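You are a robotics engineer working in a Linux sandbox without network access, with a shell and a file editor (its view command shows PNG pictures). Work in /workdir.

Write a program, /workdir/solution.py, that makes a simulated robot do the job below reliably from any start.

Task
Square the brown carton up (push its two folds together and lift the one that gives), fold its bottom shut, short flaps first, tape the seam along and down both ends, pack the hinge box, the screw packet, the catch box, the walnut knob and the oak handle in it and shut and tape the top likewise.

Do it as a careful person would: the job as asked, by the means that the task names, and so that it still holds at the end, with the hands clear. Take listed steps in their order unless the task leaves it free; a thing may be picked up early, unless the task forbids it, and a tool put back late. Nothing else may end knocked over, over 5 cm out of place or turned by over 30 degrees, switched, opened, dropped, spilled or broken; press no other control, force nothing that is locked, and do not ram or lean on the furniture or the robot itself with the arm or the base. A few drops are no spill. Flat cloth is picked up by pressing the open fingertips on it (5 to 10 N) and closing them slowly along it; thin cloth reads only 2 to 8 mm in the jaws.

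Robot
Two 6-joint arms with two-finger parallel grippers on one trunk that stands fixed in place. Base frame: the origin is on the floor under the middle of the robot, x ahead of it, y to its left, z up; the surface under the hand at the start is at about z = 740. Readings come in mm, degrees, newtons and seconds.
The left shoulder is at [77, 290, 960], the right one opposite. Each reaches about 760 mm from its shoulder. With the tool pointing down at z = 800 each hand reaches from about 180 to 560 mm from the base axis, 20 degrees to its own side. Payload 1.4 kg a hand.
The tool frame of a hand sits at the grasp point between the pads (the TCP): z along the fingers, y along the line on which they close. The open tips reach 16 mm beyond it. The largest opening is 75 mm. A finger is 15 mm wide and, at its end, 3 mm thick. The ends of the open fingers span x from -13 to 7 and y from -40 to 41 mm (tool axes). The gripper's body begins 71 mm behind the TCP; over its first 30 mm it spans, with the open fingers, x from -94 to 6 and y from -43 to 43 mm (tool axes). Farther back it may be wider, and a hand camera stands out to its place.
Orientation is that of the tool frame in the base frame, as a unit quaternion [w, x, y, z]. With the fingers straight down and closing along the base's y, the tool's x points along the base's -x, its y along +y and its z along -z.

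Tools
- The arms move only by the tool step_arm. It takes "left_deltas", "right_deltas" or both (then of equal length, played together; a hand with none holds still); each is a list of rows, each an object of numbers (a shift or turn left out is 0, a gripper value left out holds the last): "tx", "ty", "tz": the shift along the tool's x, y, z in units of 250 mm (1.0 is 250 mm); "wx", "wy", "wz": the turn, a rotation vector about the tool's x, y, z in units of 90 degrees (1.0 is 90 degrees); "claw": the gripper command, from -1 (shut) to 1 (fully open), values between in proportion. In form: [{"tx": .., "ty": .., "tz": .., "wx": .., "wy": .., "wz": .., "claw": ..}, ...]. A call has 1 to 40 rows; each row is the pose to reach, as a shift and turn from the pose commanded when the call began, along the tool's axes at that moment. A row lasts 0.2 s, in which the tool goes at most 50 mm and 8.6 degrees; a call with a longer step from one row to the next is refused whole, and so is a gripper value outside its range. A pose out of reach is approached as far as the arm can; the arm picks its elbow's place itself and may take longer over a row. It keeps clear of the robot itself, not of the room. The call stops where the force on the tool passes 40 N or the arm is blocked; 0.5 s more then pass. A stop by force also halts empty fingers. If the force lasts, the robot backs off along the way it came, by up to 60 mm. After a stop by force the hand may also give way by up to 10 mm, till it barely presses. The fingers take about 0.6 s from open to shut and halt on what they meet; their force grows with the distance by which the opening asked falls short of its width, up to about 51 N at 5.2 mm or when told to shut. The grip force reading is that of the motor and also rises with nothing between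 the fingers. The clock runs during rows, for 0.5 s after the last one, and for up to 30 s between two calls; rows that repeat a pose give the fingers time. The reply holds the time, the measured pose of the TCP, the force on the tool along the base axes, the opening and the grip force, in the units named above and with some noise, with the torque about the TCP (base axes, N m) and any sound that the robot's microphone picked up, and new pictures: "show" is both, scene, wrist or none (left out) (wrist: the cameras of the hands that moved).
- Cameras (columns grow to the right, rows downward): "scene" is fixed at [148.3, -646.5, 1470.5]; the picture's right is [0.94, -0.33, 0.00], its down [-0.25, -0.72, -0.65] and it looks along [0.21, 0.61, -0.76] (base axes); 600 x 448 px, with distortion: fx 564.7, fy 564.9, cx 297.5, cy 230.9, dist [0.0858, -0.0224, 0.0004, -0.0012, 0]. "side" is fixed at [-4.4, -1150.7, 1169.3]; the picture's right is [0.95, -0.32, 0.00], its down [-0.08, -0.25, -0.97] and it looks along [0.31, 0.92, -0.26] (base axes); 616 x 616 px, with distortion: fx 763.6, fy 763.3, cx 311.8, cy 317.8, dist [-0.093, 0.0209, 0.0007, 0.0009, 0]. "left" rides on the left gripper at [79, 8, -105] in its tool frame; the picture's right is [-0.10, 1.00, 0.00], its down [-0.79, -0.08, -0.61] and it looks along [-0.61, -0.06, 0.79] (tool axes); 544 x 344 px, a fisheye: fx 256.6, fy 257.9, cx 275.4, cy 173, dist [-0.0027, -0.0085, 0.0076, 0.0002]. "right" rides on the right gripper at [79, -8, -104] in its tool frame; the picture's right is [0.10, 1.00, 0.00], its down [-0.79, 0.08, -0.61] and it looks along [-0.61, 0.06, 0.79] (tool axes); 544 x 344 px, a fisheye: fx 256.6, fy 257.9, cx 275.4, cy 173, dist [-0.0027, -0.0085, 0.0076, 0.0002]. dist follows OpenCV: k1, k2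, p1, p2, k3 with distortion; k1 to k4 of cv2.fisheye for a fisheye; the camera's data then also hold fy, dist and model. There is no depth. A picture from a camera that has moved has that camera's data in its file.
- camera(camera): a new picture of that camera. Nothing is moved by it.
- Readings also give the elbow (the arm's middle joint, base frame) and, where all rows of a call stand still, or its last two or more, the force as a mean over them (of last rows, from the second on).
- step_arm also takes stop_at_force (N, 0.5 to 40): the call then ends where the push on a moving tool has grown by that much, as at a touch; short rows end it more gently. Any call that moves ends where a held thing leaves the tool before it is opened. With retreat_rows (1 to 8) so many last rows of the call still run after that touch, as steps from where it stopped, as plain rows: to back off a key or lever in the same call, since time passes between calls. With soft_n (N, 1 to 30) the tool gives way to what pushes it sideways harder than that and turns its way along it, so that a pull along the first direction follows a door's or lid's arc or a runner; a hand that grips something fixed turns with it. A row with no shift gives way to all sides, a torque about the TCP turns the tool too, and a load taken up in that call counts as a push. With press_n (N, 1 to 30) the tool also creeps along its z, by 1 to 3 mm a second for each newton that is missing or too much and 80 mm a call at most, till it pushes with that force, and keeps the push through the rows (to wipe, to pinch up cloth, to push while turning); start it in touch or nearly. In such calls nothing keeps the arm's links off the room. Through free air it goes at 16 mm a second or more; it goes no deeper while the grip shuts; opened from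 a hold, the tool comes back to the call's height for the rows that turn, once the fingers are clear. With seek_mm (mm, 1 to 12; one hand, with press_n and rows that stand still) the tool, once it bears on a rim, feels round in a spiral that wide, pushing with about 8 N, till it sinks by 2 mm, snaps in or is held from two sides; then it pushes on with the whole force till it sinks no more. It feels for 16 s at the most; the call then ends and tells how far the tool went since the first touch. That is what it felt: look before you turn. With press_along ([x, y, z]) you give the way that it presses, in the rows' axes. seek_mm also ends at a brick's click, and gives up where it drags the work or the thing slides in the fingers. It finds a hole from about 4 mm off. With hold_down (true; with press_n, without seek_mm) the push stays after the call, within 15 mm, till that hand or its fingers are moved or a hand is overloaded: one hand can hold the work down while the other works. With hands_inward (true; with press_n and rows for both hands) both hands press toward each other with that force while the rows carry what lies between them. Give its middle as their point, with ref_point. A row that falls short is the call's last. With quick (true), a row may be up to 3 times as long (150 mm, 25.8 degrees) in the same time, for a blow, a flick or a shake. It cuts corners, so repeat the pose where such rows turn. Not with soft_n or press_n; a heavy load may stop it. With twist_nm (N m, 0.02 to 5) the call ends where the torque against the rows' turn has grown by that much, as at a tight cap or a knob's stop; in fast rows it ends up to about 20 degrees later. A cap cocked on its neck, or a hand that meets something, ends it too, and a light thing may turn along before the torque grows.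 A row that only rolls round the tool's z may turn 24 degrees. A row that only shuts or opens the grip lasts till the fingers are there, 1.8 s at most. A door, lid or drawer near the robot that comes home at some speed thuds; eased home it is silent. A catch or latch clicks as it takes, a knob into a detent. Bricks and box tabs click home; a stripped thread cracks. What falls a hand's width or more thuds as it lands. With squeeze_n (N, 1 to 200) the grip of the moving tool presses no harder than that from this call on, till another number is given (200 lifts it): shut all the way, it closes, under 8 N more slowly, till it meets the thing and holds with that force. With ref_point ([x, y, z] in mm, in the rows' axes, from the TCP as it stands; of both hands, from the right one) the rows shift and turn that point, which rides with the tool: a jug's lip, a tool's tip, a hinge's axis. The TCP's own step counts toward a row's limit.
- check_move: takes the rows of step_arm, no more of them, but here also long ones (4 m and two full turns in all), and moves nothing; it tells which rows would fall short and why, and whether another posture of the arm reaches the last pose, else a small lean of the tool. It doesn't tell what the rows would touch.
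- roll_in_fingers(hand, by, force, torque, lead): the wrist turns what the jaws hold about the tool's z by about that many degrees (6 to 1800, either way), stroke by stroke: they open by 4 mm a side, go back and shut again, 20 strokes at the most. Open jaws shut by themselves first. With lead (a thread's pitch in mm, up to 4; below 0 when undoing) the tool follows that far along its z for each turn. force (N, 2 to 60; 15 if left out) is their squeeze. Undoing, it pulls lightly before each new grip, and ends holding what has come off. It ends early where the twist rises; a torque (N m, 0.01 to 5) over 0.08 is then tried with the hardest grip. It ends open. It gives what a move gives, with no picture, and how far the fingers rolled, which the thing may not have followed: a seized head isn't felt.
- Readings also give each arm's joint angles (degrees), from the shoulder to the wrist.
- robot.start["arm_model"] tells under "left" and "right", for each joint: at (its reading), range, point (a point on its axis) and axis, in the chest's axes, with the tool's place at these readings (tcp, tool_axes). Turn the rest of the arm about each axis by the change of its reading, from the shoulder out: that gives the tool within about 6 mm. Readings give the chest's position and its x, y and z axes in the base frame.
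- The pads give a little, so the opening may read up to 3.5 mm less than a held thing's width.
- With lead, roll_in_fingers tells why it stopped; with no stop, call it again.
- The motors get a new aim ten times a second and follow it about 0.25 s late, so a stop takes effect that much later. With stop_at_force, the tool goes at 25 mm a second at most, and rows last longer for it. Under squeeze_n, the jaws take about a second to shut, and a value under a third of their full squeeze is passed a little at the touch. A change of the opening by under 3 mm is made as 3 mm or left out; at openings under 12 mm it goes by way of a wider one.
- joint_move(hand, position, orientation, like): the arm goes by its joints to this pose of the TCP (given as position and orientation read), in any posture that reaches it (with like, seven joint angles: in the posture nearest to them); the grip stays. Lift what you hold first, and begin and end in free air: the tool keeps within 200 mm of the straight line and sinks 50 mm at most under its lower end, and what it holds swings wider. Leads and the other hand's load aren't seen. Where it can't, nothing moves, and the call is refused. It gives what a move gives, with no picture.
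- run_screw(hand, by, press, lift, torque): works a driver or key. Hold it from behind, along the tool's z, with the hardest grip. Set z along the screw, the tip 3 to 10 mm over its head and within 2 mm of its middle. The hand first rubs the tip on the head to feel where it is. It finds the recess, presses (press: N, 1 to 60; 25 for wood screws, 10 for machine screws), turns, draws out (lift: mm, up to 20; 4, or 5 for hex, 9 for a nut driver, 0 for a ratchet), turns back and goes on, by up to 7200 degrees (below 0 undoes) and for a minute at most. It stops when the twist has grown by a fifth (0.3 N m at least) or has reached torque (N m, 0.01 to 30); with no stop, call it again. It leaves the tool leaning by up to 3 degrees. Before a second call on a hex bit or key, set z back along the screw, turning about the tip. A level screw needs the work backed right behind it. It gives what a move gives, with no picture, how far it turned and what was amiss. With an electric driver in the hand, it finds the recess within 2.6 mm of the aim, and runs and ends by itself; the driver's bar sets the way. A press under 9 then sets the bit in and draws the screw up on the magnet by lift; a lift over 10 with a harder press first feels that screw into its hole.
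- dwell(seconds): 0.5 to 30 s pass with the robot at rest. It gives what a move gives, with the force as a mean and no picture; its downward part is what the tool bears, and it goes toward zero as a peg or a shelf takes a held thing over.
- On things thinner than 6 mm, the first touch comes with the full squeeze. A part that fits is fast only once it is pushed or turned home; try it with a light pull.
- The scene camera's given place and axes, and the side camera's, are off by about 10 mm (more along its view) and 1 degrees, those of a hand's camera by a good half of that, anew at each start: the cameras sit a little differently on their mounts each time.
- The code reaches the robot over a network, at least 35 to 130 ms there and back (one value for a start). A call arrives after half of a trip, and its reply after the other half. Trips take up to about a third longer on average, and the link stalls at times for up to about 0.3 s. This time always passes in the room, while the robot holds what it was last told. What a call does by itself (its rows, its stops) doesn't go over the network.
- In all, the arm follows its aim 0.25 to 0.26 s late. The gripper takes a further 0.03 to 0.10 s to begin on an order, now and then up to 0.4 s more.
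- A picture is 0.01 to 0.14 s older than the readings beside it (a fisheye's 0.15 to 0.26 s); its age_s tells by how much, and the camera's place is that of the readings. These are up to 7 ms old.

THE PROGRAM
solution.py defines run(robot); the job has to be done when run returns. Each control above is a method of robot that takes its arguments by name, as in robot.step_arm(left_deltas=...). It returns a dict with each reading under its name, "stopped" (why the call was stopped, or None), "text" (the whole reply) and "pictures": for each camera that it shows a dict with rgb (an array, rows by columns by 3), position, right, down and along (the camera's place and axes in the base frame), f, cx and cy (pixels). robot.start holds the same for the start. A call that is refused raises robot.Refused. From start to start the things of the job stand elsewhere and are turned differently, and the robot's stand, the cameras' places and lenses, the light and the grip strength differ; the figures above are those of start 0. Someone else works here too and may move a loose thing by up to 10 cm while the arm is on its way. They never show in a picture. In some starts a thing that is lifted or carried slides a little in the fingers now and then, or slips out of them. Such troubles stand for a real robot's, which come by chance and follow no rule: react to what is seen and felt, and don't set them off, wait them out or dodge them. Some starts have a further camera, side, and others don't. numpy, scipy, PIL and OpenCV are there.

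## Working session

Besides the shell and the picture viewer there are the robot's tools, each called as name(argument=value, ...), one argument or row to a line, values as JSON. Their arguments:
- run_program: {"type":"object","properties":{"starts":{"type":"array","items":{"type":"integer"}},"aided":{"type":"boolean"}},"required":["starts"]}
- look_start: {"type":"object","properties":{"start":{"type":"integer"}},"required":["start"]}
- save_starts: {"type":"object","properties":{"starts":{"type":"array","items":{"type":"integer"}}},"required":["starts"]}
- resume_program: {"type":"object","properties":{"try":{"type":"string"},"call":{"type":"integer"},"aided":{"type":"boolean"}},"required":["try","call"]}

Start 0 reads:
clock: 0.0
left_position: [313.5, 116.8, 952.9]
left_orientation: [0.002, 0.001, 1.0, -0.003]
left_wrist_force: [-0.3, 0.7, 0.0]
left_moment: [-0.03, 0.01, -0.03]
left_opening: 75.0
left_finger_force: 0.0
left_joint angles: [31.5, 16.8, 0.0, 91.4, 71.4, 89.7, 31.4]
left_elbow: [142.0, 249.9, 1213.1]
right_position: [298.2, -150.1, 1000.3]
right_orientation: [0.0, -0.001, 1.0, 0.003]
right_wrist_force: [-0.2, 0.6, -0.2]
right_moment: [-0.01, 0.0, -0.01]
right_opening: 75.0
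right_finger_force: 0.2
right_joint angles: [27.8, 10.3, 0.0, 88.6, 80.8, 89.7, 27.7]
right_elbow: [120.1, -269.1, 1220.0]
chest position: [-0.0, -0.2, 960.2]
chest axes: [[1.0, 0.0, 0.0], [0.0, 1.0, 0.0], [0.0, 0.0, 1.0]]
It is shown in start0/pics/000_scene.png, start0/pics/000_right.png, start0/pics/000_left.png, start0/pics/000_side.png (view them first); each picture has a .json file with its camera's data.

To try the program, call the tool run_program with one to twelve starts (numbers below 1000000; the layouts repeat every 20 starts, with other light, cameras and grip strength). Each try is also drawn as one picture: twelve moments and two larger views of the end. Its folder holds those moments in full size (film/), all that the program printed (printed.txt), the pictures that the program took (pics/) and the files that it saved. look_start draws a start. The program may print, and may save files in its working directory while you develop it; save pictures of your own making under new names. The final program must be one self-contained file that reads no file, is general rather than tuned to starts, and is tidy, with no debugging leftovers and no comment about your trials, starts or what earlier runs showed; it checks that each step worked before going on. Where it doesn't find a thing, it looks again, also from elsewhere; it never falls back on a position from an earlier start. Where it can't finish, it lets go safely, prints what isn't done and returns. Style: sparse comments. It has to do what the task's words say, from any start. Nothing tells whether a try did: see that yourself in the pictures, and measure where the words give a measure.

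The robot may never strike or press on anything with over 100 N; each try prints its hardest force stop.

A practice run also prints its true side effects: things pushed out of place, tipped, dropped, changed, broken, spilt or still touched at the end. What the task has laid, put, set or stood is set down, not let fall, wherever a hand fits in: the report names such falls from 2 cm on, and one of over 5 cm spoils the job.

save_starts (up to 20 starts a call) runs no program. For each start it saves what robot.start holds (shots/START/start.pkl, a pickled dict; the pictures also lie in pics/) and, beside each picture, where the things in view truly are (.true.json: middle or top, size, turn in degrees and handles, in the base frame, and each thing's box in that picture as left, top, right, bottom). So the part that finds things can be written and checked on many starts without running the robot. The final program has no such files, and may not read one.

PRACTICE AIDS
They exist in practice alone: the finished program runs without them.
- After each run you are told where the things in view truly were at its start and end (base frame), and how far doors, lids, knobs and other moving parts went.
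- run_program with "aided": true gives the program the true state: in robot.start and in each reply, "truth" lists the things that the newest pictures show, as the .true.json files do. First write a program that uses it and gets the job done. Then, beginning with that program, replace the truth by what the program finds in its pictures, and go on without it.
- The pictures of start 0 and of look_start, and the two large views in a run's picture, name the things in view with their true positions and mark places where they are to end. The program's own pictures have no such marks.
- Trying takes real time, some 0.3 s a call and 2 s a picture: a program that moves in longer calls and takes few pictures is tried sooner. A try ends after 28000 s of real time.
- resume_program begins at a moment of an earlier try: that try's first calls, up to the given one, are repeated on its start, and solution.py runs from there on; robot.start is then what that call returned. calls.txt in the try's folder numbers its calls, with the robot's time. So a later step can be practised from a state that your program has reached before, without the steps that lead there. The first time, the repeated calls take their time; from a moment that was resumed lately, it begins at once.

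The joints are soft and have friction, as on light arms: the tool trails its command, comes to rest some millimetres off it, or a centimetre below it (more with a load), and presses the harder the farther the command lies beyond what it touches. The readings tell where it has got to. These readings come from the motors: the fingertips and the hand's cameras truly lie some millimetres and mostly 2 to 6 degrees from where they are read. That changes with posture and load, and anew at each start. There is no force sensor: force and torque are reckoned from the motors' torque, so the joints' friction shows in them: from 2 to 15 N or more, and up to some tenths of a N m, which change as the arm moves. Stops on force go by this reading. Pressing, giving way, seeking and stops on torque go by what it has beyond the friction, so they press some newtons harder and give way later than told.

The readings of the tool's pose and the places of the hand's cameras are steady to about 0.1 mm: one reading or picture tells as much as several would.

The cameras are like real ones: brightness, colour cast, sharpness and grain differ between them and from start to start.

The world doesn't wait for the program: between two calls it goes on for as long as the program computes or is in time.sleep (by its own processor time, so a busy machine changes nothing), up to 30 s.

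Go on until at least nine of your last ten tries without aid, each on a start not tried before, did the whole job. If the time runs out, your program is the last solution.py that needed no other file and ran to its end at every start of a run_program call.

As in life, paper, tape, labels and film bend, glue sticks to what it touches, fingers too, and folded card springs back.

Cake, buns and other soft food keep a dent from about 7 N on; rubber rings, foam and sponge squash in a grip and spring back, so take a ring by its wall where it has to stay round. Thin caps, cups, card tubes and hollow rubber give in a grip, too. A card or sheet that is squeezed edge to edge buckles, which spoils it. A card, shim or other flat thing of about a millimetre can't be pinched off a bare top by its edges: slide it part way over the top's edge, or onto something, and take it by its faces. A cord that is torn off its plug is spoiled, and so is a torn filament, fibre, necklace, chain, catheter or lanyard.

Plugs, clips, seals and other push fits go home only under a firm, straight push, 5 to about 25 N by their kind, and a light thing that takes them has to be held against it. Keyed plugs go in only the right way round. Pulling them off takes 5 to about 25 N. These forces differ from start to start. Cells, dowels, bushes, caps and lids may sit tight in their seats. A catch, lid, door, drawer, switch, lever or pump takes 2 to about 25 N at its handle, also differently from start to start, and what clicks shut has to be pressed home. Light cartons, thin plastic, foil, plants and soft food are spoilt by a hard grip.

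```bash
cd /workdir; ls -laR . | head -60; nproc; free -g; python3 -V
```

```text
.:
total 16
drwxr-xr-x  4 agent agent 4096 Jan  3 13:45 .
drwxr-xr-x 22 root  root  4096 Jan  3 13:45 ..
drwxr-xr-x  2 agent agent 4096 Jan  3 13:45 pics
drwxr-xr-x  3 agent agent 4096 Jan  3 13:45 start0

./pics:
total 8
drwxr-xr-x 2 agent agent 4096 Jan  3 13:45 .
drwxr-xr-x 4 agent agent 4096 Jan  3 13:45 ..

./start0:
total 12
drwxr-xr-x 3 agent agent 4096 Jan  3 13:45 .
drwxr-xr-x 4 agent agent 4096 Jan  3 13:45 ..
drwxr-xr-x 2 agent agent 4096 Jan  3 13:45 pics

./start0/pics:
total 1448
drwxr-xr-x 2 agent agent   4096 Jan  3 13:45 .
drwxr-xr-x 3 agent agent   4096 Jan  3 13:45 ..
-rw-r--r-- 1 agent agent    274 Jan  1  1970 000_left.json
-rw-r--r-- 1 agent agent 283663 Jan  1  1970 000_left.png
-rw-r--r-- 1 agent agent    273 Jan  1  1970 000_right.json
-rw-r--r-- 1 agent agent 280462 Jan  1  1970 000_right.png
-rw-r--r-- 1 agent agent    275 Jan  1  1970 000_scene.json
-rw-r--r-- 1 agent agent 399533 Jan  1  1970 000_scene.png
-rw-r--r-- 1 agent agent    273 Jan  1  1970 000_side.json
-rw-r--r-- 1 agent agent 487277 Jan  1  1970 000_side.png
2
               total        used        free      shared  buff/cache   available
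Mem:               3           0           3           0           0           3
Swap:              0           0           0
Python 3.13.15
```

View /workdir/start0/pics/000_scene.png

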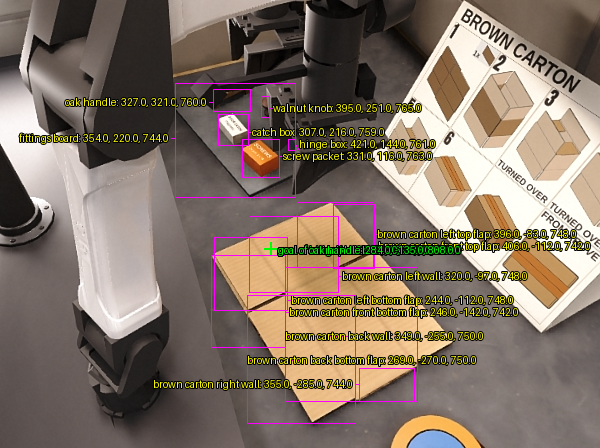

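View /workdir/start0/pics/000_right.png

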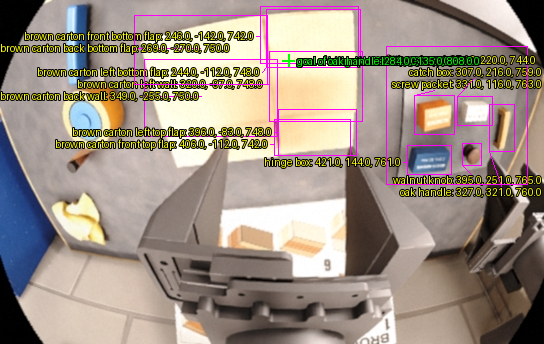

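View /workdir/start0/pics/000_left.png

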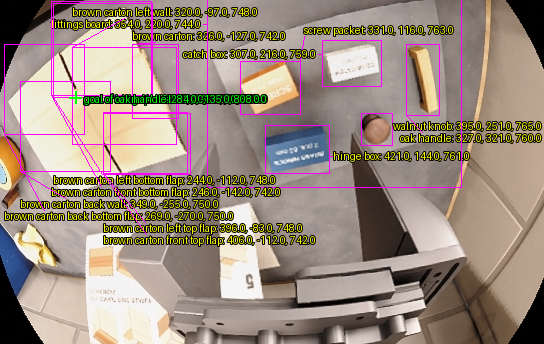

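View /workdir/start0/pics/000_side.png

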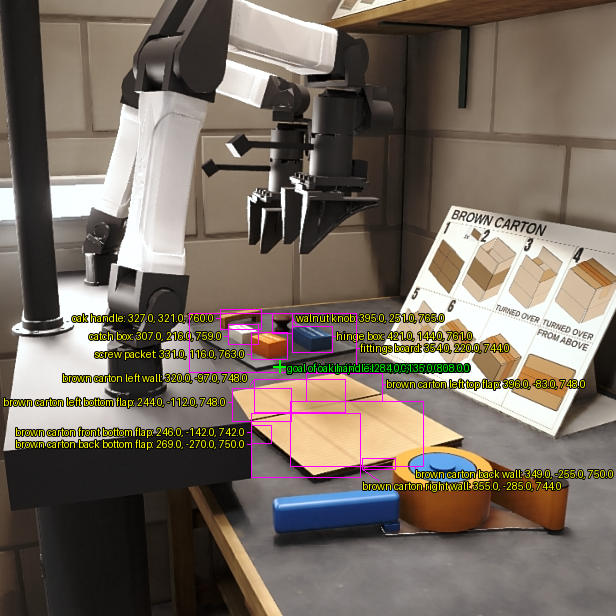

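save_starts(
  starts=[0,1,2,3,4,5,6,7,8,9,10,11,12,13,14,15,16,17,18,19],
)

```text
shots/0: start.pkl, pics/000_scene.true.json, pics/000_right.true.json, pics/000_left.true.json, pics/000_side.true.json
shots/1: start.pkl, pics/000_scene.true.json, pics/000_right.true.json, pics/000_left.true.json, pics/000_side.true.json
shots/2: start.pkl, pics/000_scene.true.json, pics/000_right.true.json, pics/000_left.true.json, pics/000_side.true.json
shots/3: start.pkl, pics/000_scene.true.json, pics/000_right.true.json, pics/000_left.true.json, pics/000_side.true.json
shots/4: start.pkl, pics/000_scene.true.json, pics/000_right.true.json, pics/000_left.true.json, pics/000_side.true.json
shots/5: start.pkl, pics/000_scene.true.json, pics/000_right.true.json, pics/000_left.true.json, pics/000_side.true.json
shots/6: start.pkl, pics/000_scene.true.json, pics/000_right.true.json, pics/000_left.true.json, pics/000_side.true.json
shots/7: start.pkl, pics/000_scene.true.json, pics/000_right.true.json, pics/000_left.true.json, pics/000_side.true.json
shots/8: start.pkl, pics/000_scene.true.json, pics/000_right.true.json, pics/000_left.true.json, pics/000_side.true.json
shots/9: start.pkl, pics/000_scene.true.json, pics/000_right.true.json, pics/000_left.true.json, pics/000_side.true.json
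shots/10: start.pkl, pics/000_scene.true.json, pics/000_right.true.json, pics/000_left.true.json, pics/000_side.true.json
shots/11: start.pkl, pics/000_scene.true.json, pics/000_right.true.json, pics/000_left.true.json, pics/000_side.true.json
shots/12: start.pkl, pics/000_scene.true.json, pics/000_right.true.json, pics/000_left.true.json, pics/000_side.true.json
shots/13: start.pkl, pics/000_scene.true.json, pics/000_right.true.json, pics/000_left.true.json, pics/000_side.true.json
shots/14: start.pkl, pics/000_scene.true.json, pics/000_right.true.json, pics/000_left.true.json, pics/000_side.true.json
shots/15: start.pkl, pics/000_scene.true.json, pics/000_right.true.json, pics/000_left.true.json, pics/000_side.true.json
shots/16: start.pkl, pics/000_scene.true.json, pics/000_right.true.json, pics/000_left.true.json, pics/000_side.true.json
shots/17: start.pkl, pics/000_scene.true.json, pics/000_right.true.json, pics/000_left.true.json, pics/000_side.true.json
shots/18: start.pkl, pics/000_scene.true.json, pics/000_right.true.json, pics/000_left.true.json, pics/000_side.true.json
shots/19: start.pkl, pics/000_scene.true.json, pics/000_right.true.json, pics/000_left.true.json, pics/000_side.true.json
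```

```bash
cd /workdir; cat start0/pics/*.json; ls -R shots | head -40; python3 -c "import numpy, scipy, cv2, PIL; print(numpy.__version__, scipy.__version__, cv2.__version__)"; pip list 2>/dev/null
```

```text
{"position": [233.8, 125.5, 1058.9], "right": [0.0991, 0.9951, -0.0066], "down": [0.7845, -0.0741, 0.6158], "along": [0.6122, -0.0661, -0.7879], "f": 256.6, "cx": 275.4, "cy": 173.0, "fy": 257.9, "dist": [-0.0027, -0.0085, 0.0076, 0.0002], "model": "fisheye", "age_s": 0.21}{"position": [219.0, -158.5, 1105.2], "right": [-0.099, 0.9951, 0.0066], "down": [0.7863, 0.0741, 0.6134], "along": [0.6099, 0.0659, -0.7897], "f": 256.6, "cx": 275.4, "cy": 173.0, "fy": 257.9, "dist": [-0.0027, -0.0085, 0.0076, 0.0002], "model": "fisheye", "age_s": 0.208}{"position": [148.3, -646.5, 1470.5], "right": [0.9436, -0.3309, 0.0], "down": [-0.2519, -0.7183, -0.6485], "along": [0.2146, 0.612, -0.7612], "f": 564.7, "cx": 297.5, "cy": 230.9, "fy": 564.9, "dist": [0.0858, -0.0224, 0.0004, -0.0012, 0], "model": "radial", "age_s": 0.064}{"position": [-4.4, -1150.7, 1169.3], "right": [0.9486, -0.3164, 0.0], "down": [-0.0827, -0.248, -0.9652], "along": [0.3054, 0.9156, -0.2614], "f": 763.6, "cx": 311.8, "cy": 317.8, "fy": 763.3, "dist": [-0.093, 0.0209, 0.0007, 0.0009, 0], "model": "radial", "age_s": 0.065}shots:
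0
1
10
11
12
13
14
15
16
17
18
19
2
3
4
5
6
7
8
9

shots/0:
pics
start.pkl

shots/0/pics:
000_left.json
000_left.png
000_left.true.json
000_right.json
000_right.png
000_right.true.json
000_scene.json
000_scene.png
000_scene.true.json
000_side.json
000_side.png
000_side.true.json

2.3.5 1.16.1 4.12.0
```

```bash
cd /workdir; mkdir -p v; python3 -c "
import cv2,numpy as np
for c in ['scene','side']:
    ims=[cv2.imread(f'shots/{i}/pics/000_{c}.png') for i in range(20)]
    print([i.shape for i in ims])
    ims=[cv2.resize(i,(400,300 if c=='scene' else 400),interpolation=cv2.INTER_AREA) for i in ims]
    cv2.imwrite(f'v/all_{c}.png',np.vstack([np.hstack(ims[r*5:r*5+5]) for r in range(4)]))
"
```

```text
[(448, 600, 3), (448, 600, 3), (448, 600, 3), (448, 600, 3), (448, 600, 3), (448, 600, 3), (448, 600, 3), (448, 600, 3), (448, 600, 3), (448, 600, 3), (448, 600, 3), (448, 600, 3), (448, 600, 3), (448, 600, 3), (448, 600, 3), (448, 600, 3), (448, 600, 3), (448, 600, 3), (448, 600, 3), (448, 600, 3)]
[(616, 616, 3), (616, 616, 3), (616, 616, 3), (616, 616, 3), (616, 616, 3), (616, 616, 3), (616, 616, 3), (616, 616, 3), (616, 616, 3), (616, 616, 3), (616, 616, 3), (616, 616, 3), (616, 616, 3), (616, 616, 3), (616, 616, 3), (616, 616, 3), (616, 616, 3), (616, 616, 3), (616, 616, 3), (616, 616, 3)]
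```

View /workdir/v/all_scene.png

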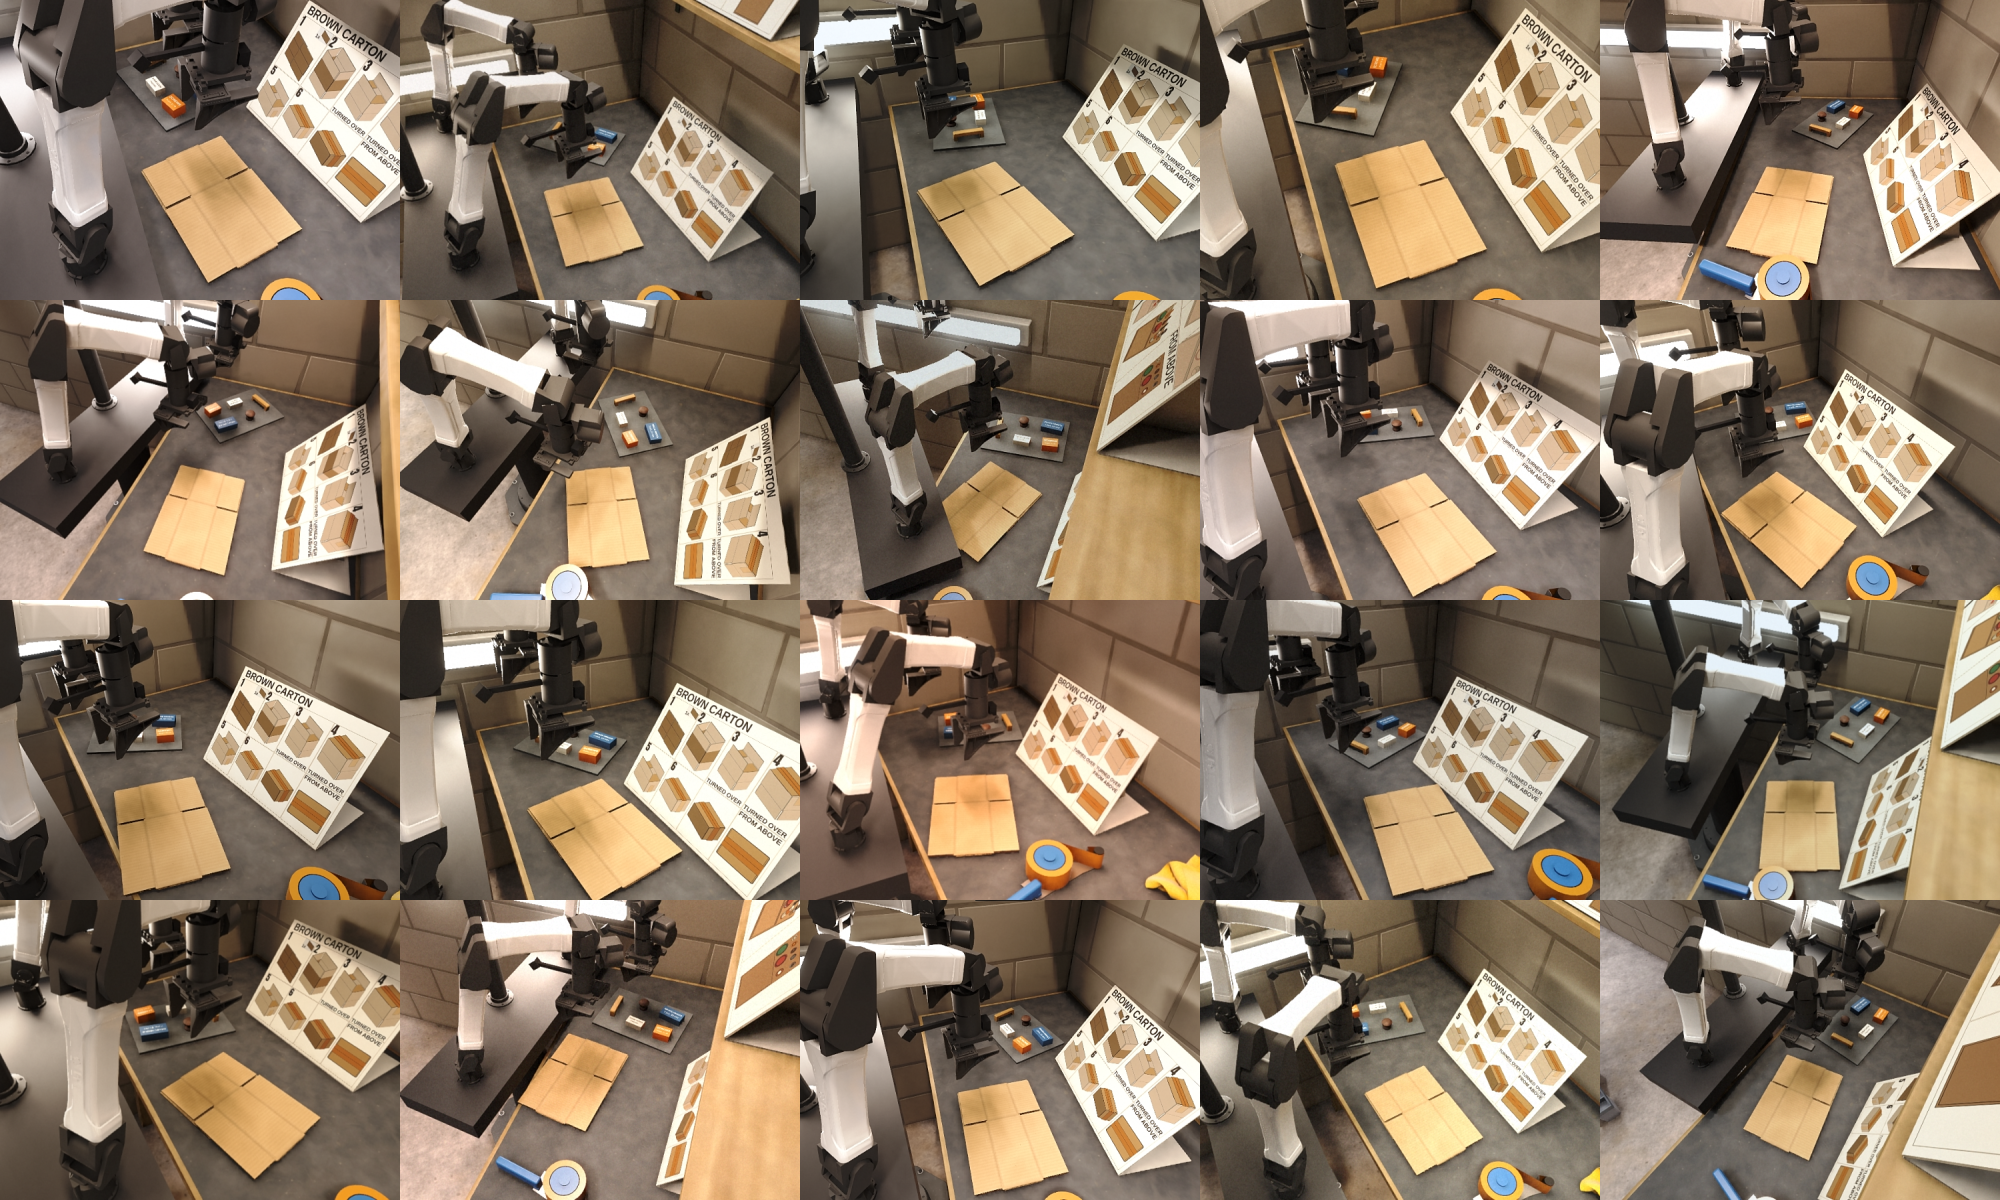

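View /workdir/v/all_side.png

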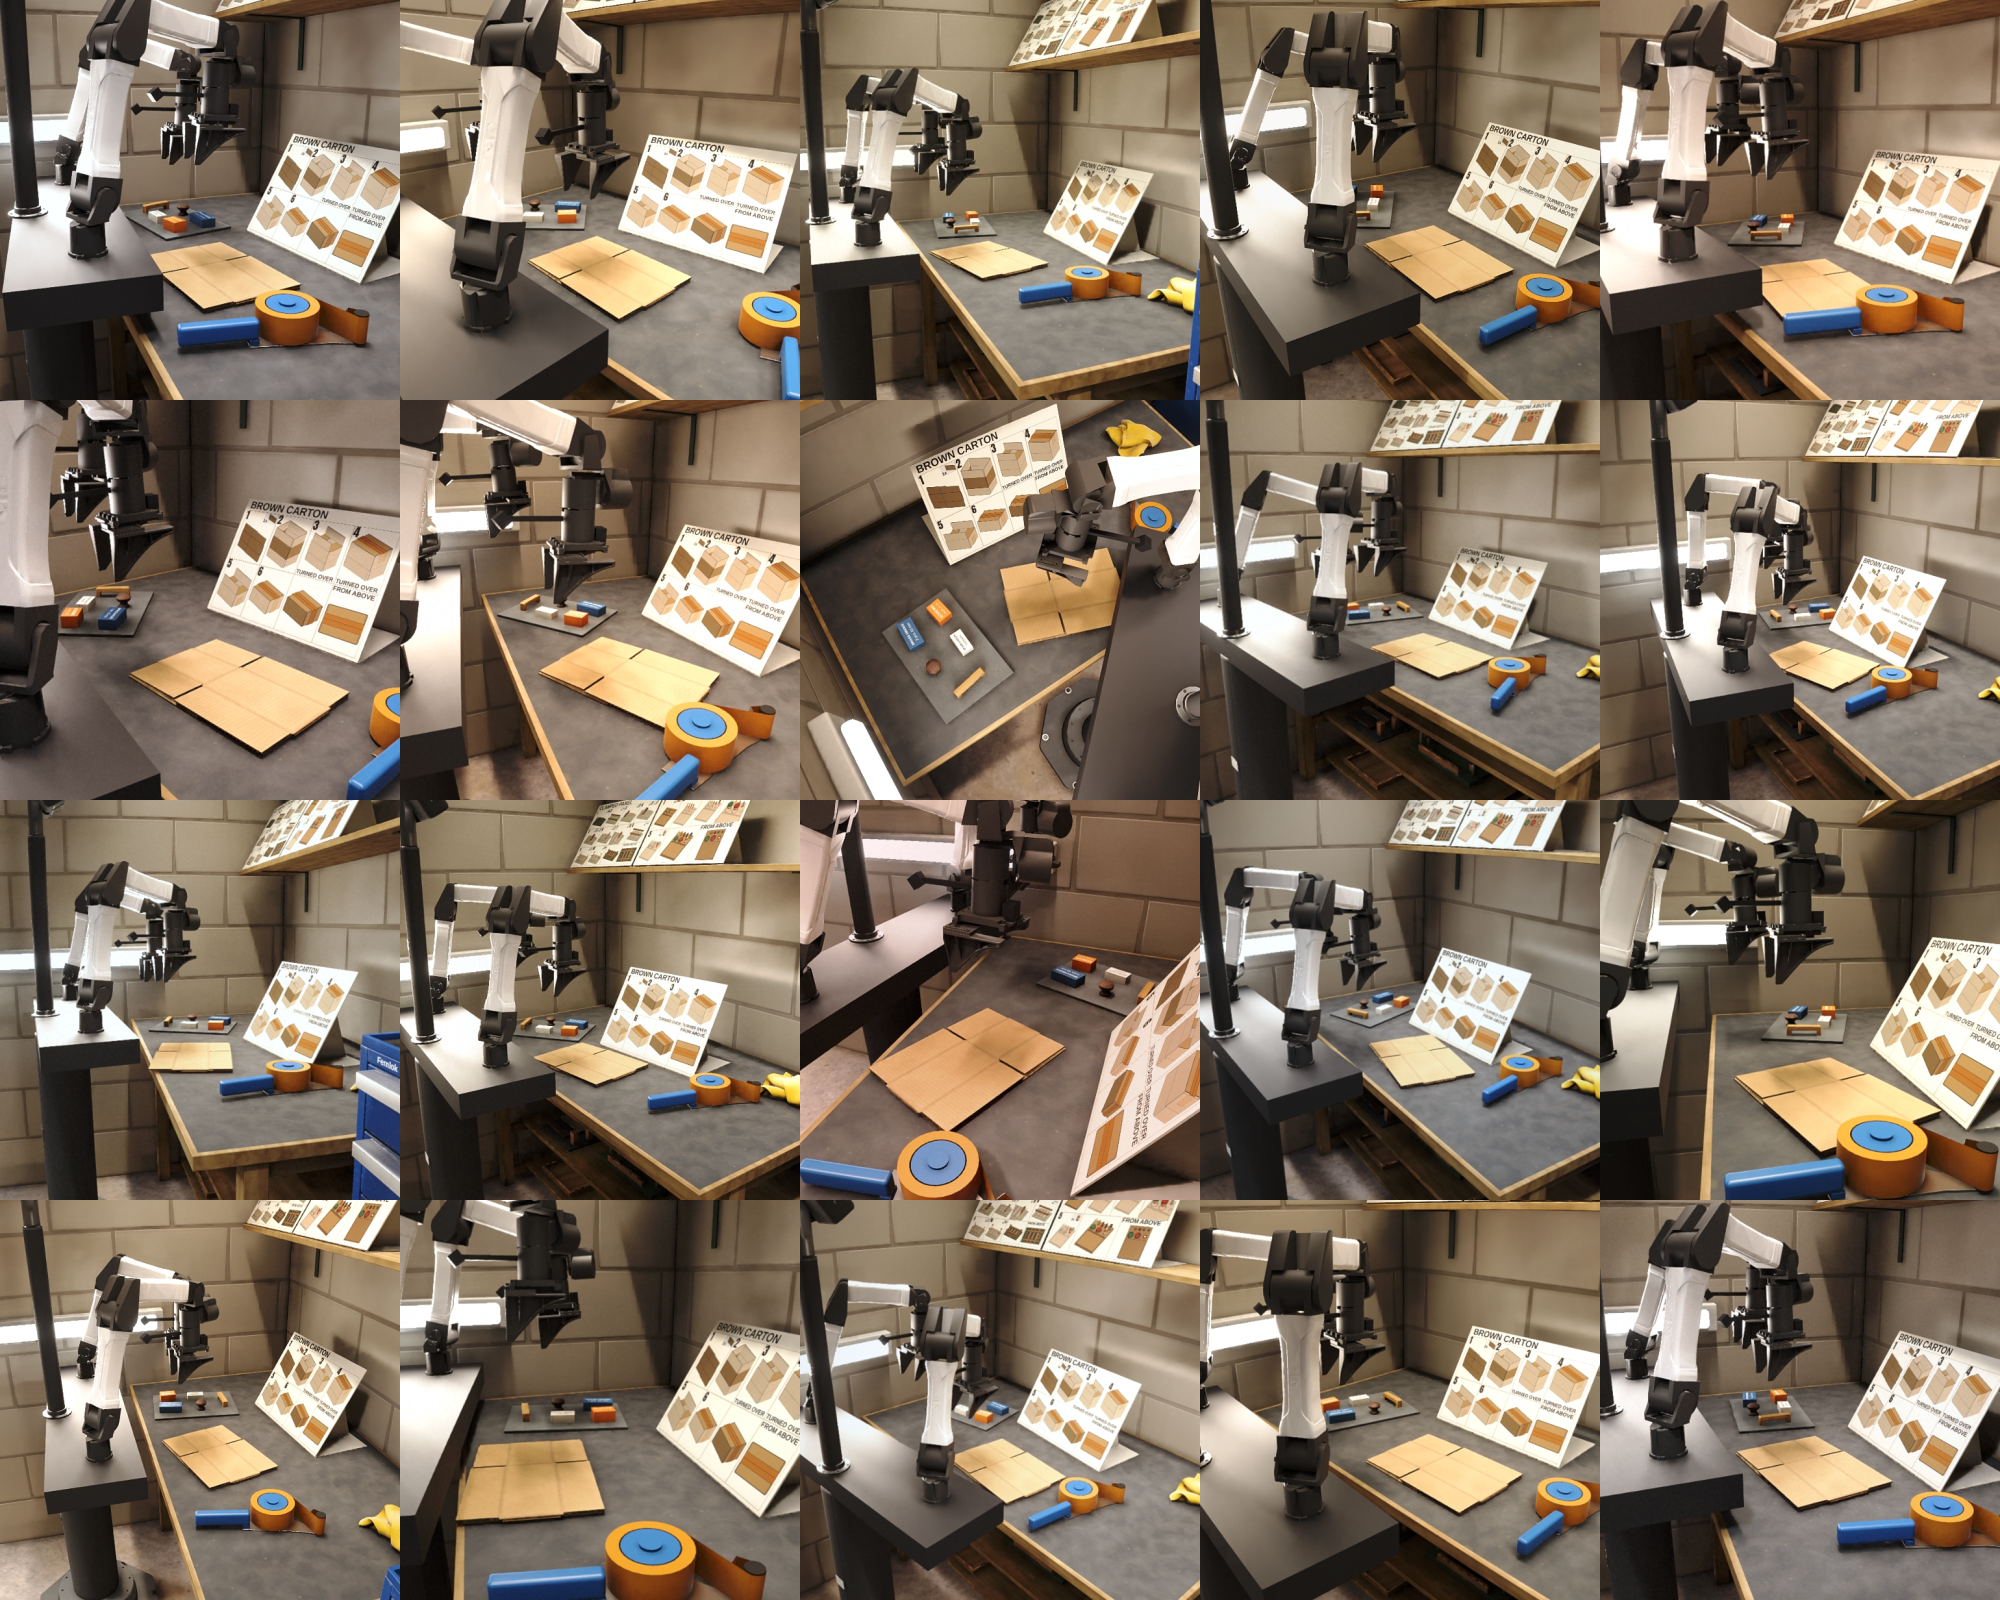

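```bash
cd /workdir; python3 -c "
import json,glob,pickle
for i in range(20):
    T={}
    for f in glob.glob(f'shots/{i}/pics/*.true.json'):
        for t in json.load(open(f))['things']: T[t['name']]=t
    s=pickle.load(open(f'shots/{i}/start.pkl','rb'))
    print('==',i,s['chest position'],s['left_position'],s['right_position'])
    for n,t in T.items():
        if 'moves' not in t and 'inside' not in n: print('   ',n,t.get('centre',t.get('top')),t['size'],t['yaw'],end=';')
    print()
    if i==0: print(list(T))
"
python3 -c "
import cv2,numpy as np
a=cv2.imread('/workdir/shots/5/pics/000_side.png')[130:420,300:616]
b=cv2.imread('/workdir/shots/1/pics/000_side.png')[190:440,320:616]
c=cv2.imread('/workdir/shots/11/pics/000_scene.png')[110:448,320:600]
cv2.imwrite('/workdir/v/a.png',np.hstack([cv2.resize(x,None,fx=900/x.shape[0],fy=900/x.shape[0],interpolation=cv2.INTER_CUBIC)[:899] for x in (b,c)]))
"
```

```text
== 0 [-0.0, -0.2, 960.2] [313.5, 116.8, 952.9] [298.2, -150.1, 1000.3]
    brown carton [326.0, -127.0, 742.0] [190.0, 96.0, 4.0] -79.0;    hinge box [421.0, 144.0, 761.0] [80.0, 42.0, 26.0] -81.0;    screw packet [331.0, 116.0, 763.0] [56.0, 40.0, 30.0] -70.0;    catch box [307.0, 216.0, 759.0] [60.0, 32.0, 22.0] -77.0;    walnut knob [395.0, 251.0, 765.0] [38.0, 38.0, 34.0] -165.0;    oak handle [327.0, 321.0, 760.0] [90.0, 18.0, 25.0] -159.0;    fittings board [354.0, 220.0, 744.0] [210.0, 300.0, 8.0] -165.0;
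['brown carton', 'hinge box', 'brown carton inside', 'screw packet', 'catch box', 'walnut knob', 'oak handle', 'fittings board', 'brown carton left wall', 'brown carton left bottom flap', 'brown carton front bottom flap', 'brown carton back wall', 'brown carton back bottom flap', 'brown carton left top flap', 'brown carton front top flap', 'brown carton right wall']
== 1 [0.1, 0.0, 960.0] [299.0, 149.8, 975.9] [359.8, -160.7, 953.1]
    brown carton [423.0, -116.0, 742.0] [190.0, 96.0, 4.0] -93.0;    hinge box [612.0, 183.0, 761.0] [80.0, 42.0, 26.0] -51.0;    screw packet [549.0, 113.0, 763.0] [56.0, 40.0, 30.0] -40.0;    catch box [477.0, 187.0, 759.0] [60.0, 32.0, 22.0] -47.0;    walnut knob [535.0, 262.0, 765.0] [38.0, 38.0, 34.0] -135.0;    oak handle [441.0, 288.0, 760.0] [90.0, 18.0, 25.0] -129.0;
== 2 [-0.2, -0.0, 960.1] [293.2, 161.0, 984.3] [318.2, -103.7, 953.2]
    brown carton [403.0, -121.0, 742.0] [190.0, 96.0, 4.0] -77.0;    hinge box [443.0, 331.0, 761.0] [80.0, 42.0, 26.0] 74.0;    screw packet [536.0, 320.0, 763.0] [56.0, 40.0, 30.0] 85.0;    catch box [516.0, 219.0, 759.0] [60.0, 32.0, 22.0] 78.0;    walnut knob [421.0, 223.0, 765.0] [38.0, 38.0, 34.0] -10.0;    oak handle [454.0, 131.0, 760.0] [90.0, 18.0, 25.0] -4.0;
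== 3 [0.0, -0.1, 960.0] [375.9, 224.3, 952.8] [256.3, -96.7, 1018.1]
    brown carton [397.0, -117.0, 742.0] [190.0, 96.0, 4.0] -92.0;    hinge box [420.0, 314.0, 761.0] [80.0, 42.0, 26.0] 48.0;    screw packet [499.0, 263.0, 763.0] [56.0, 40.0, 30.0] 59.0;    catch box [436.0, 181.0, 759.0] [60.0, 32.0, 22.0] 52.0;    walnut knob [353.0, 226.0, 765.0] [38.0, 38.0, 34.0] -36.0;    oak handle [342.0, 129.0, 760.0] [90.0, 18.0, 25.0] -30.0;    fittings board [404.0, 214.0, 744.0] [210.0, 300.0, 8.0] -36.0;
== 4 [0.1, 0.1, 960.1] [264.1, 70.7, 996.6] [296.8, -152.5, 983.9]
    brown carton [357.0, -202.0, 742.0] [190.0, 96.0, 4.0] -98.0;    hinge box [494.0, 306.0, 761.0] [80.0, 42.0, 26.0] 52.0;    screw packet [576.0, 261.0, 763.0] [56.0, 40.0, 30.0] 63.0;    catch box [520.0, 175.0, 759.0] [60.0, 32.0, 22.0] 56.0;    walnut knob [434.0, 214.0, 765.0] [38.0, 38.0, 34.0] -32.0;    oak handle [430.0, 116.0, 760.0] [90.0, 18.0, 25.0] -26.0;
== 5 [-0.1, 0.0, 959.9] [281.6, 180.7, 1013.0] [268.1, -53.8, 952.9]
    brown carton [418.0, -114.0, 742.0] [190.0, 96.0, 4.0] -79.0;    hinge box [352.0, 194.0, 761.0] [80.0, 42.0, 26.0] -130.0;    screw packet [272.0, 243.0, 763.0] [56.0, 40.0, 30.0] -119.0;    catch box [332.0, 327.0, 759.0] [60.0, 32.0, 22.0] -126.0;    walnut knob [416.0, 284.0, 765.0] [38.0, 38.0, 34.0] 146.0;    oak handle [425.0, 381.0, 760.0] [90.0, 18.0, 25.0] 152.0;    fittings board [365.0, 295.0, 744.0] [210.0, 300.0, 8.0] 146.0;
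== 6 [-0.1, -0.0, 960.0] [256.0, 94.2, 1020.9] [332.3, -213.3, 952.9]
    brown carton [455.0, -164.0, 742.0] [190.0, 96.0, 4.0] -58.0;    hinge box [527.0, 140.0, 761.0] [80.0, 42.0, 26.0] -55.0;    screw packet [460.0, 74.0, 763.0] [56.0, 40.0, 30.0] -44.0;    catch box [393.0, 153.0, 759.0] [60.0, 32.0, 22.0] -51.0;    walnut knob [456.0, 224.0, 765.0] [38.0, 38.0, 34.0] -139.0;    oak handle [364.0, 256.0, 760.0] [90.0, 18.0, 25.0] -133.0;
== 7 [-0.1, -0.0, 960.0] [292.3, 412.9, 1022.2] [278.6, -184.0, 1012.6]
    brown carton [351.0, -203.0, 742.0] [190.0, 96.0, 4.0] -151.0;    hinge box [650.0, -2.0, 761.0] [80.0, 42.0, 26.0] -41.0;    screw packet [600.0, -81.0, 763.0] [56.0, 40.0, 30.0] -30.0;    catch box [517.0, -20.0, 759.0] [60.0, 32.0, 22.0] -37.0;    walnut knob [562.0, 63.0, 765.0] [38.0, 38.0, 34.0] -125.0;    oak handle [465.0, 73.0, 760.0] [90.0, 18.0, 25.0] -119.0;
== 8 [0.0, -0.2, 960.0] [315.6, 108.5, 953.1] [300.9, -144.4, 1014.2]
    brown carton [465.0, -179.0, 742.0] [190.0, 96.0, 4.0] -92.0;    hinge box [516.0, 198.0, 761.0] [80.0, 42.0, 26.0] 154.0;    screw packet [544.0, 288.0, 763.0] [56.0, 40.0, 30.0] 165.0;    catch box [639.0, 250.0, 759.0] [60.0, 32.0, 22.0] 158.0;    walnut knob [618.0, 158.0, 765.0] [38.0, 38.0, 34.0] 70.0;    oak handle [714.0, 173.0, 760.0] [90.0, 18.0, 25.0] 76.0;
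== 9 [0.0, 0.1, 959.8] [284.9, 174.6, 1012.9] [270.3, -42.5, 952.5]
    brown carton [334.0, -55.0, 742.0] [190.0, 96.0, 4.0] -65.0;    hinge box [580.0, 366.0, 761.0] [80.0, 42.0, 26.0] -11.0;    screw packet [576.0, 272.0, 763.0] [56.0, 40.0, 30.0] 0.0;    catch box [474.0, 283.0, 759.0] [60.0, 32.0, 22.0] -7.0;    walnut knob [470.0, 377.0, 765.0] [38.0, 38.0, 34.0] -95.0;    oak handle [381.0, 337.0, 760.0] [90.0, 18.0, 25.0] -89.0;
== 10 [-0.0, -0.0, 960.0] [308.1, 130.5, 952.7] [291.1, -163.2, 982.9]
    brown carton [390.0, -185.0, 742.0] [190.0, 96.0, 4.0] -111.0;    hinge box [609.0, 149.0, 761.0] [80.0, 42.0, 26.0] -39.0;    screw packet [562.0, 67.0, 763.0] [56.0, 40.0, 30.0] -28.0;    catch box [476.0, 125.0, 759.0] [60.0, 32.0, 22.0] -35.0;    walnut knob [517.0, 210.0, 765.0] [38.0, 38.0, 34.0] -123.0;    oak handle [420.0, 216.0, 760.0] [90.0, 18.0, 25.0] -117.0;    fittings board [508.0, 159.0, 744.0] [210.0, 300.0, 8.0] -123.0;
== 11 [0.0, -0.2, 960.1] [289.0, 168.5, 1021.4] [302.7, -139.7, 995.2]
    brown carton [404.0, -106.0, 742.0] [190.0, 96.0, 4.0] -79.0;    hinge box [568.0, 172.0, 761.0] [80.0, 42.0, 26.0] -55.0;    screw packet [500.0, 107.0, 763.0] [56.0, 40.0, 30.0] -44.0;    catch box [434.0, 186.0, 759.0] [60.0, 32.0, 22.0] -51.0;    walnut knob [498.0, 257.0, 765.0] [38.0, 38.0, 34.0] -139.0;    oak handle [406.0, 290.0, 760.0] [90.0, 18.0, 25.0] -133.0;
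== 12 [-0.1, 0.0, 959.9] [290.8, 165.2, 980.8] [358.1, -166.5, 952.8]
    brown carton [394.0, -131.0, 742.0] [190.0, 96.0, 4.0] -107.0;    hinge box [438.0, 201.0, 761.0] [80.0, 42.0, 26.0] 162.0;    screw packet [453.0, 294.0, 763.0] [56.0, 40.0, 30.0] 173.0;    catch box [553.0, 270.0, 759.0] [60.0, 32.0, 22.0] 166.0;    walnut knob [545.0, 175.0, 765.0] [38.0, 38.0, 34.0] 78.0;    oak handle [638.0, 204.0, 760.0] [90.0, 18.0, 25.0] 84.0;
== 13 [-0.1, 0.1, 960.0] [259.5, 85.5, 1019.4] [310.2, -122.7, 979.5]
    hinge box [659.0, 245.0, 761.0] [80.0, 42.0, 26.0] 10.0;    screw packet [689.0, 156.0, 763.0] [56.0, 40.0, 30.0] 21.0;    catch box [590.0, 130.0, 759.0] [60.0, 32.0, 22.0] 14.0;    walnut knob [553.0, 217.0, 765.0] [38.0, 38.0, 34.0] -74.0;    oak handle [484.0, 148.0, 760.0] [90.0, 18.0, 25.0] -68.0;
== 14 [0.1, 0.0, 960.0] [304.8, 134.0, 953.5] [353.7, -174.9, 952.8]
    brown carton [410.0, -203.0, 742.0] [190.0, 96.0, 4.0] -75.0;    hinge box [518.0, 298.0, 761.0] [80.0, 42.0, 26.0] 61.0;    screw packet [607.0, 266.0, 763.0] [56.0, 40.0, 30.0] 72.0;    catch box [564.0, 172.0, 759.0] [60.0, 32.0, 22.0] 65.0;    walnut knob [473.0, 198.0, 765.0] [38.0, 38.0, 34.0] -23.0;    oak handle [484.0, 101.0, 760.0] [90.0, 18.0, 25.0] -17.0;
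== 15 [0.2, 0.0, 959.9] [353.7, 173.3, 953.0] [310.1, -123.6, 992.7]
    brown carton [399.0, -125.0, 742.0] [190.0, 96.0, 4.0] -77.0;    hinge box [341.0, 148.0, 761.0] [80.0, 42.0, 26.0] 166.0;    screw packet [350.0, 242.0, 763.0] [56.0, 40.0, 30.0] 177.0;    catch box [451.0, 225.0, 759.0] [60.0, 32.0, 22.0] 170.0;    walnut knob [450.0, 130.0, 765.0] [38.0, 38.0, 34.0] 82.0;    oak handle [541.0, 166.0, 760.0] [90.0, 18.0, 25.0] 88.0;    fittings board [437.0, 181.0, 744.0] [210.0, 300.0, 8.0] 82.0;
== 16 [-0.1, 0.1, 960.1] [336.3, 205.8, 953.0] [262.2, -76.4, 1013.6]
    brown carton [290.0, -52.0, 742.0] [190.0, 96.0, 4.0] -91.0;    hinge box [481.0, 255.0, 761.0] [80.0, 42.0, 26.0] -10.0;    screw packet [478.0, 161.0, 763.0] [56.0, 40.0, 30.0] 1.0;    catch box [376.0, 171.0, 759.0] [60.0, 32.0, 22.0] -6.0;    walnut knob [371.0, 266.0, 765.0] [38.0, 38.0, 34.0] -94.0;    oak handle [283.0, 225.0, 760.0] [90.0, 18.0, 25.0] -88.0;    fittings board [387.0, 216.0, 744.0] [210.0, 300.0, 8.0] -94.0;
== 17 [-0.1, 0.1, 959.7] [312.4, 116.9, 1001.6] [310.0, -123.8, 952.9]
    brown carton [422.0, -147.0, 742.0] [190.0, 96.0, 4.0] -100.0;    hinge box [694.0, 85.0, 761.0] [80.0, 42.0, 26.0] -89.0;    screw packet [601.0, 69.0, 763.0] [56.0, 40.0, 30.0] -78.0;    catch box [591.0, 172.0, 759.0] [60.0, 32.0, 22.0] -85.0;    walnut knob [683.0, 195.0, 765.0] [38.0, 38.0, 34.0] -173.0;    oak handle [625.0, 274.0, 760.0] [90.0, 18.0, 25.0] -167.0;
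== 18 [-0.1, 0.0, 960.1] [300.4, 146.4, 1000.5] [251.8, -104.2, 1015.2]
    hinge box [442.0, 192.0, 761.0] [80.0, 42.0, 26.0] 162.0;    screw packet [457.0, 285.0, 763.0] [56.0, 40.0, 30.0] 173.0;    catch box [557.0, 261.0, 759.0] [60.0, 32.0, 22.0] 166.0;    walnut knob [549.0, 167.0, 765.0] [38.0, 38.0, 34.0] 78.0;    oak handle [642.0, 196.0, 760.0] [90.0, 18.0, 25.0] 84.0;    fittings board [540.0, 218.0, 744.0] [210.0, 300.0, 8.0] 78.0;
== 19 [0.1, 0.0, 960.0] [317.3, 105.1, 982.3] [308.3, -127.6, 953.0]
    brown carton [367.0, -166.0, 742.0] [190.0, 96.0, 4.0] -84.0;    hinge box [389.0, 268.0, 761.0] [80.0, 42.0, 26.0] 74.0;    screw packet [482.0, 256.0, 763.0] [56.0, 40.0, 30.0] 85.0;    catch box [463.0, 155.0, 759.0] [60.0, 32.0, 22.0] 78.0;    walnut knob [368.0, 160.0, 765.0] [38.0, 38.0, 34.0] -10.0;    oak handle [401.0, 68.0, 760.0] [90.0, 18.0, 25.0] -4.0;    fittings board [419.0, 171.0, 744.0] [210.0, 300.0, 8.0] -10.0;
```

View /workdir/v/a.png

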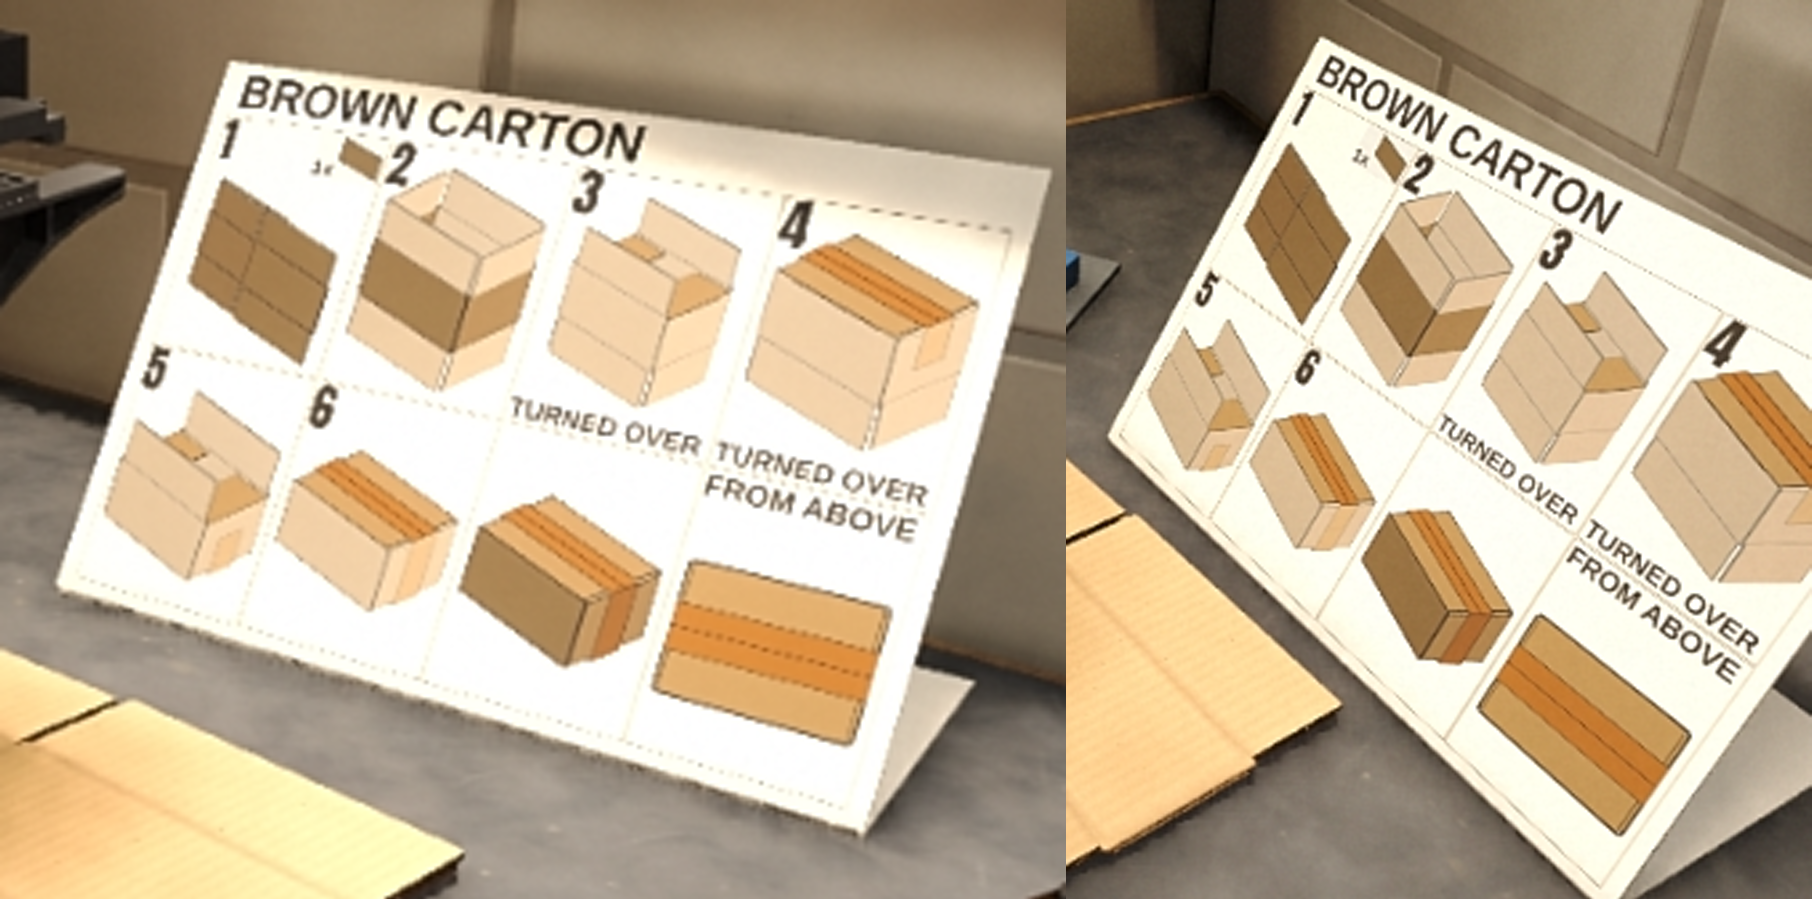

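```bash
cd /workdir; cat > solution.py <<'EOF'
import os, sys, json, time
import numpy as np
from scipy.spatial.transform import Rotation as Rot

def run(robot):
    print(os.getcwd(), os.listdir('.'), sys.version)
    print([a for a in dir(robot) if not a.startswith('_')])
    print(json.dumps(robot.start['truth']))
    t=time.time()
    r = robot.joint_move(hand='right', position=[330,-430,960], orientation=[0,0,1,0])
    print(r['text'], time.time()-t)
    for c in ('right','scene','side'):
        t=time.time()
        r = robot.camera(camera=c)
        print(c, r.keys(), time.time()-t)
        print(json.dumps(r['truth']))
    r = robot.step_arm(right_deltas=[{'tz':0.1},{'tz':0.2},{'tz':0.3,'tx':-0.1},{'tz':0.4,'tx':-0.2}], show='both')
    print(r['text'])
    print(json.dumps(r['truth']))
    r = robot.check_move(right_deltas=[{'tx':-2}])
    print(r)
EOF
```

```text
(no output)
```

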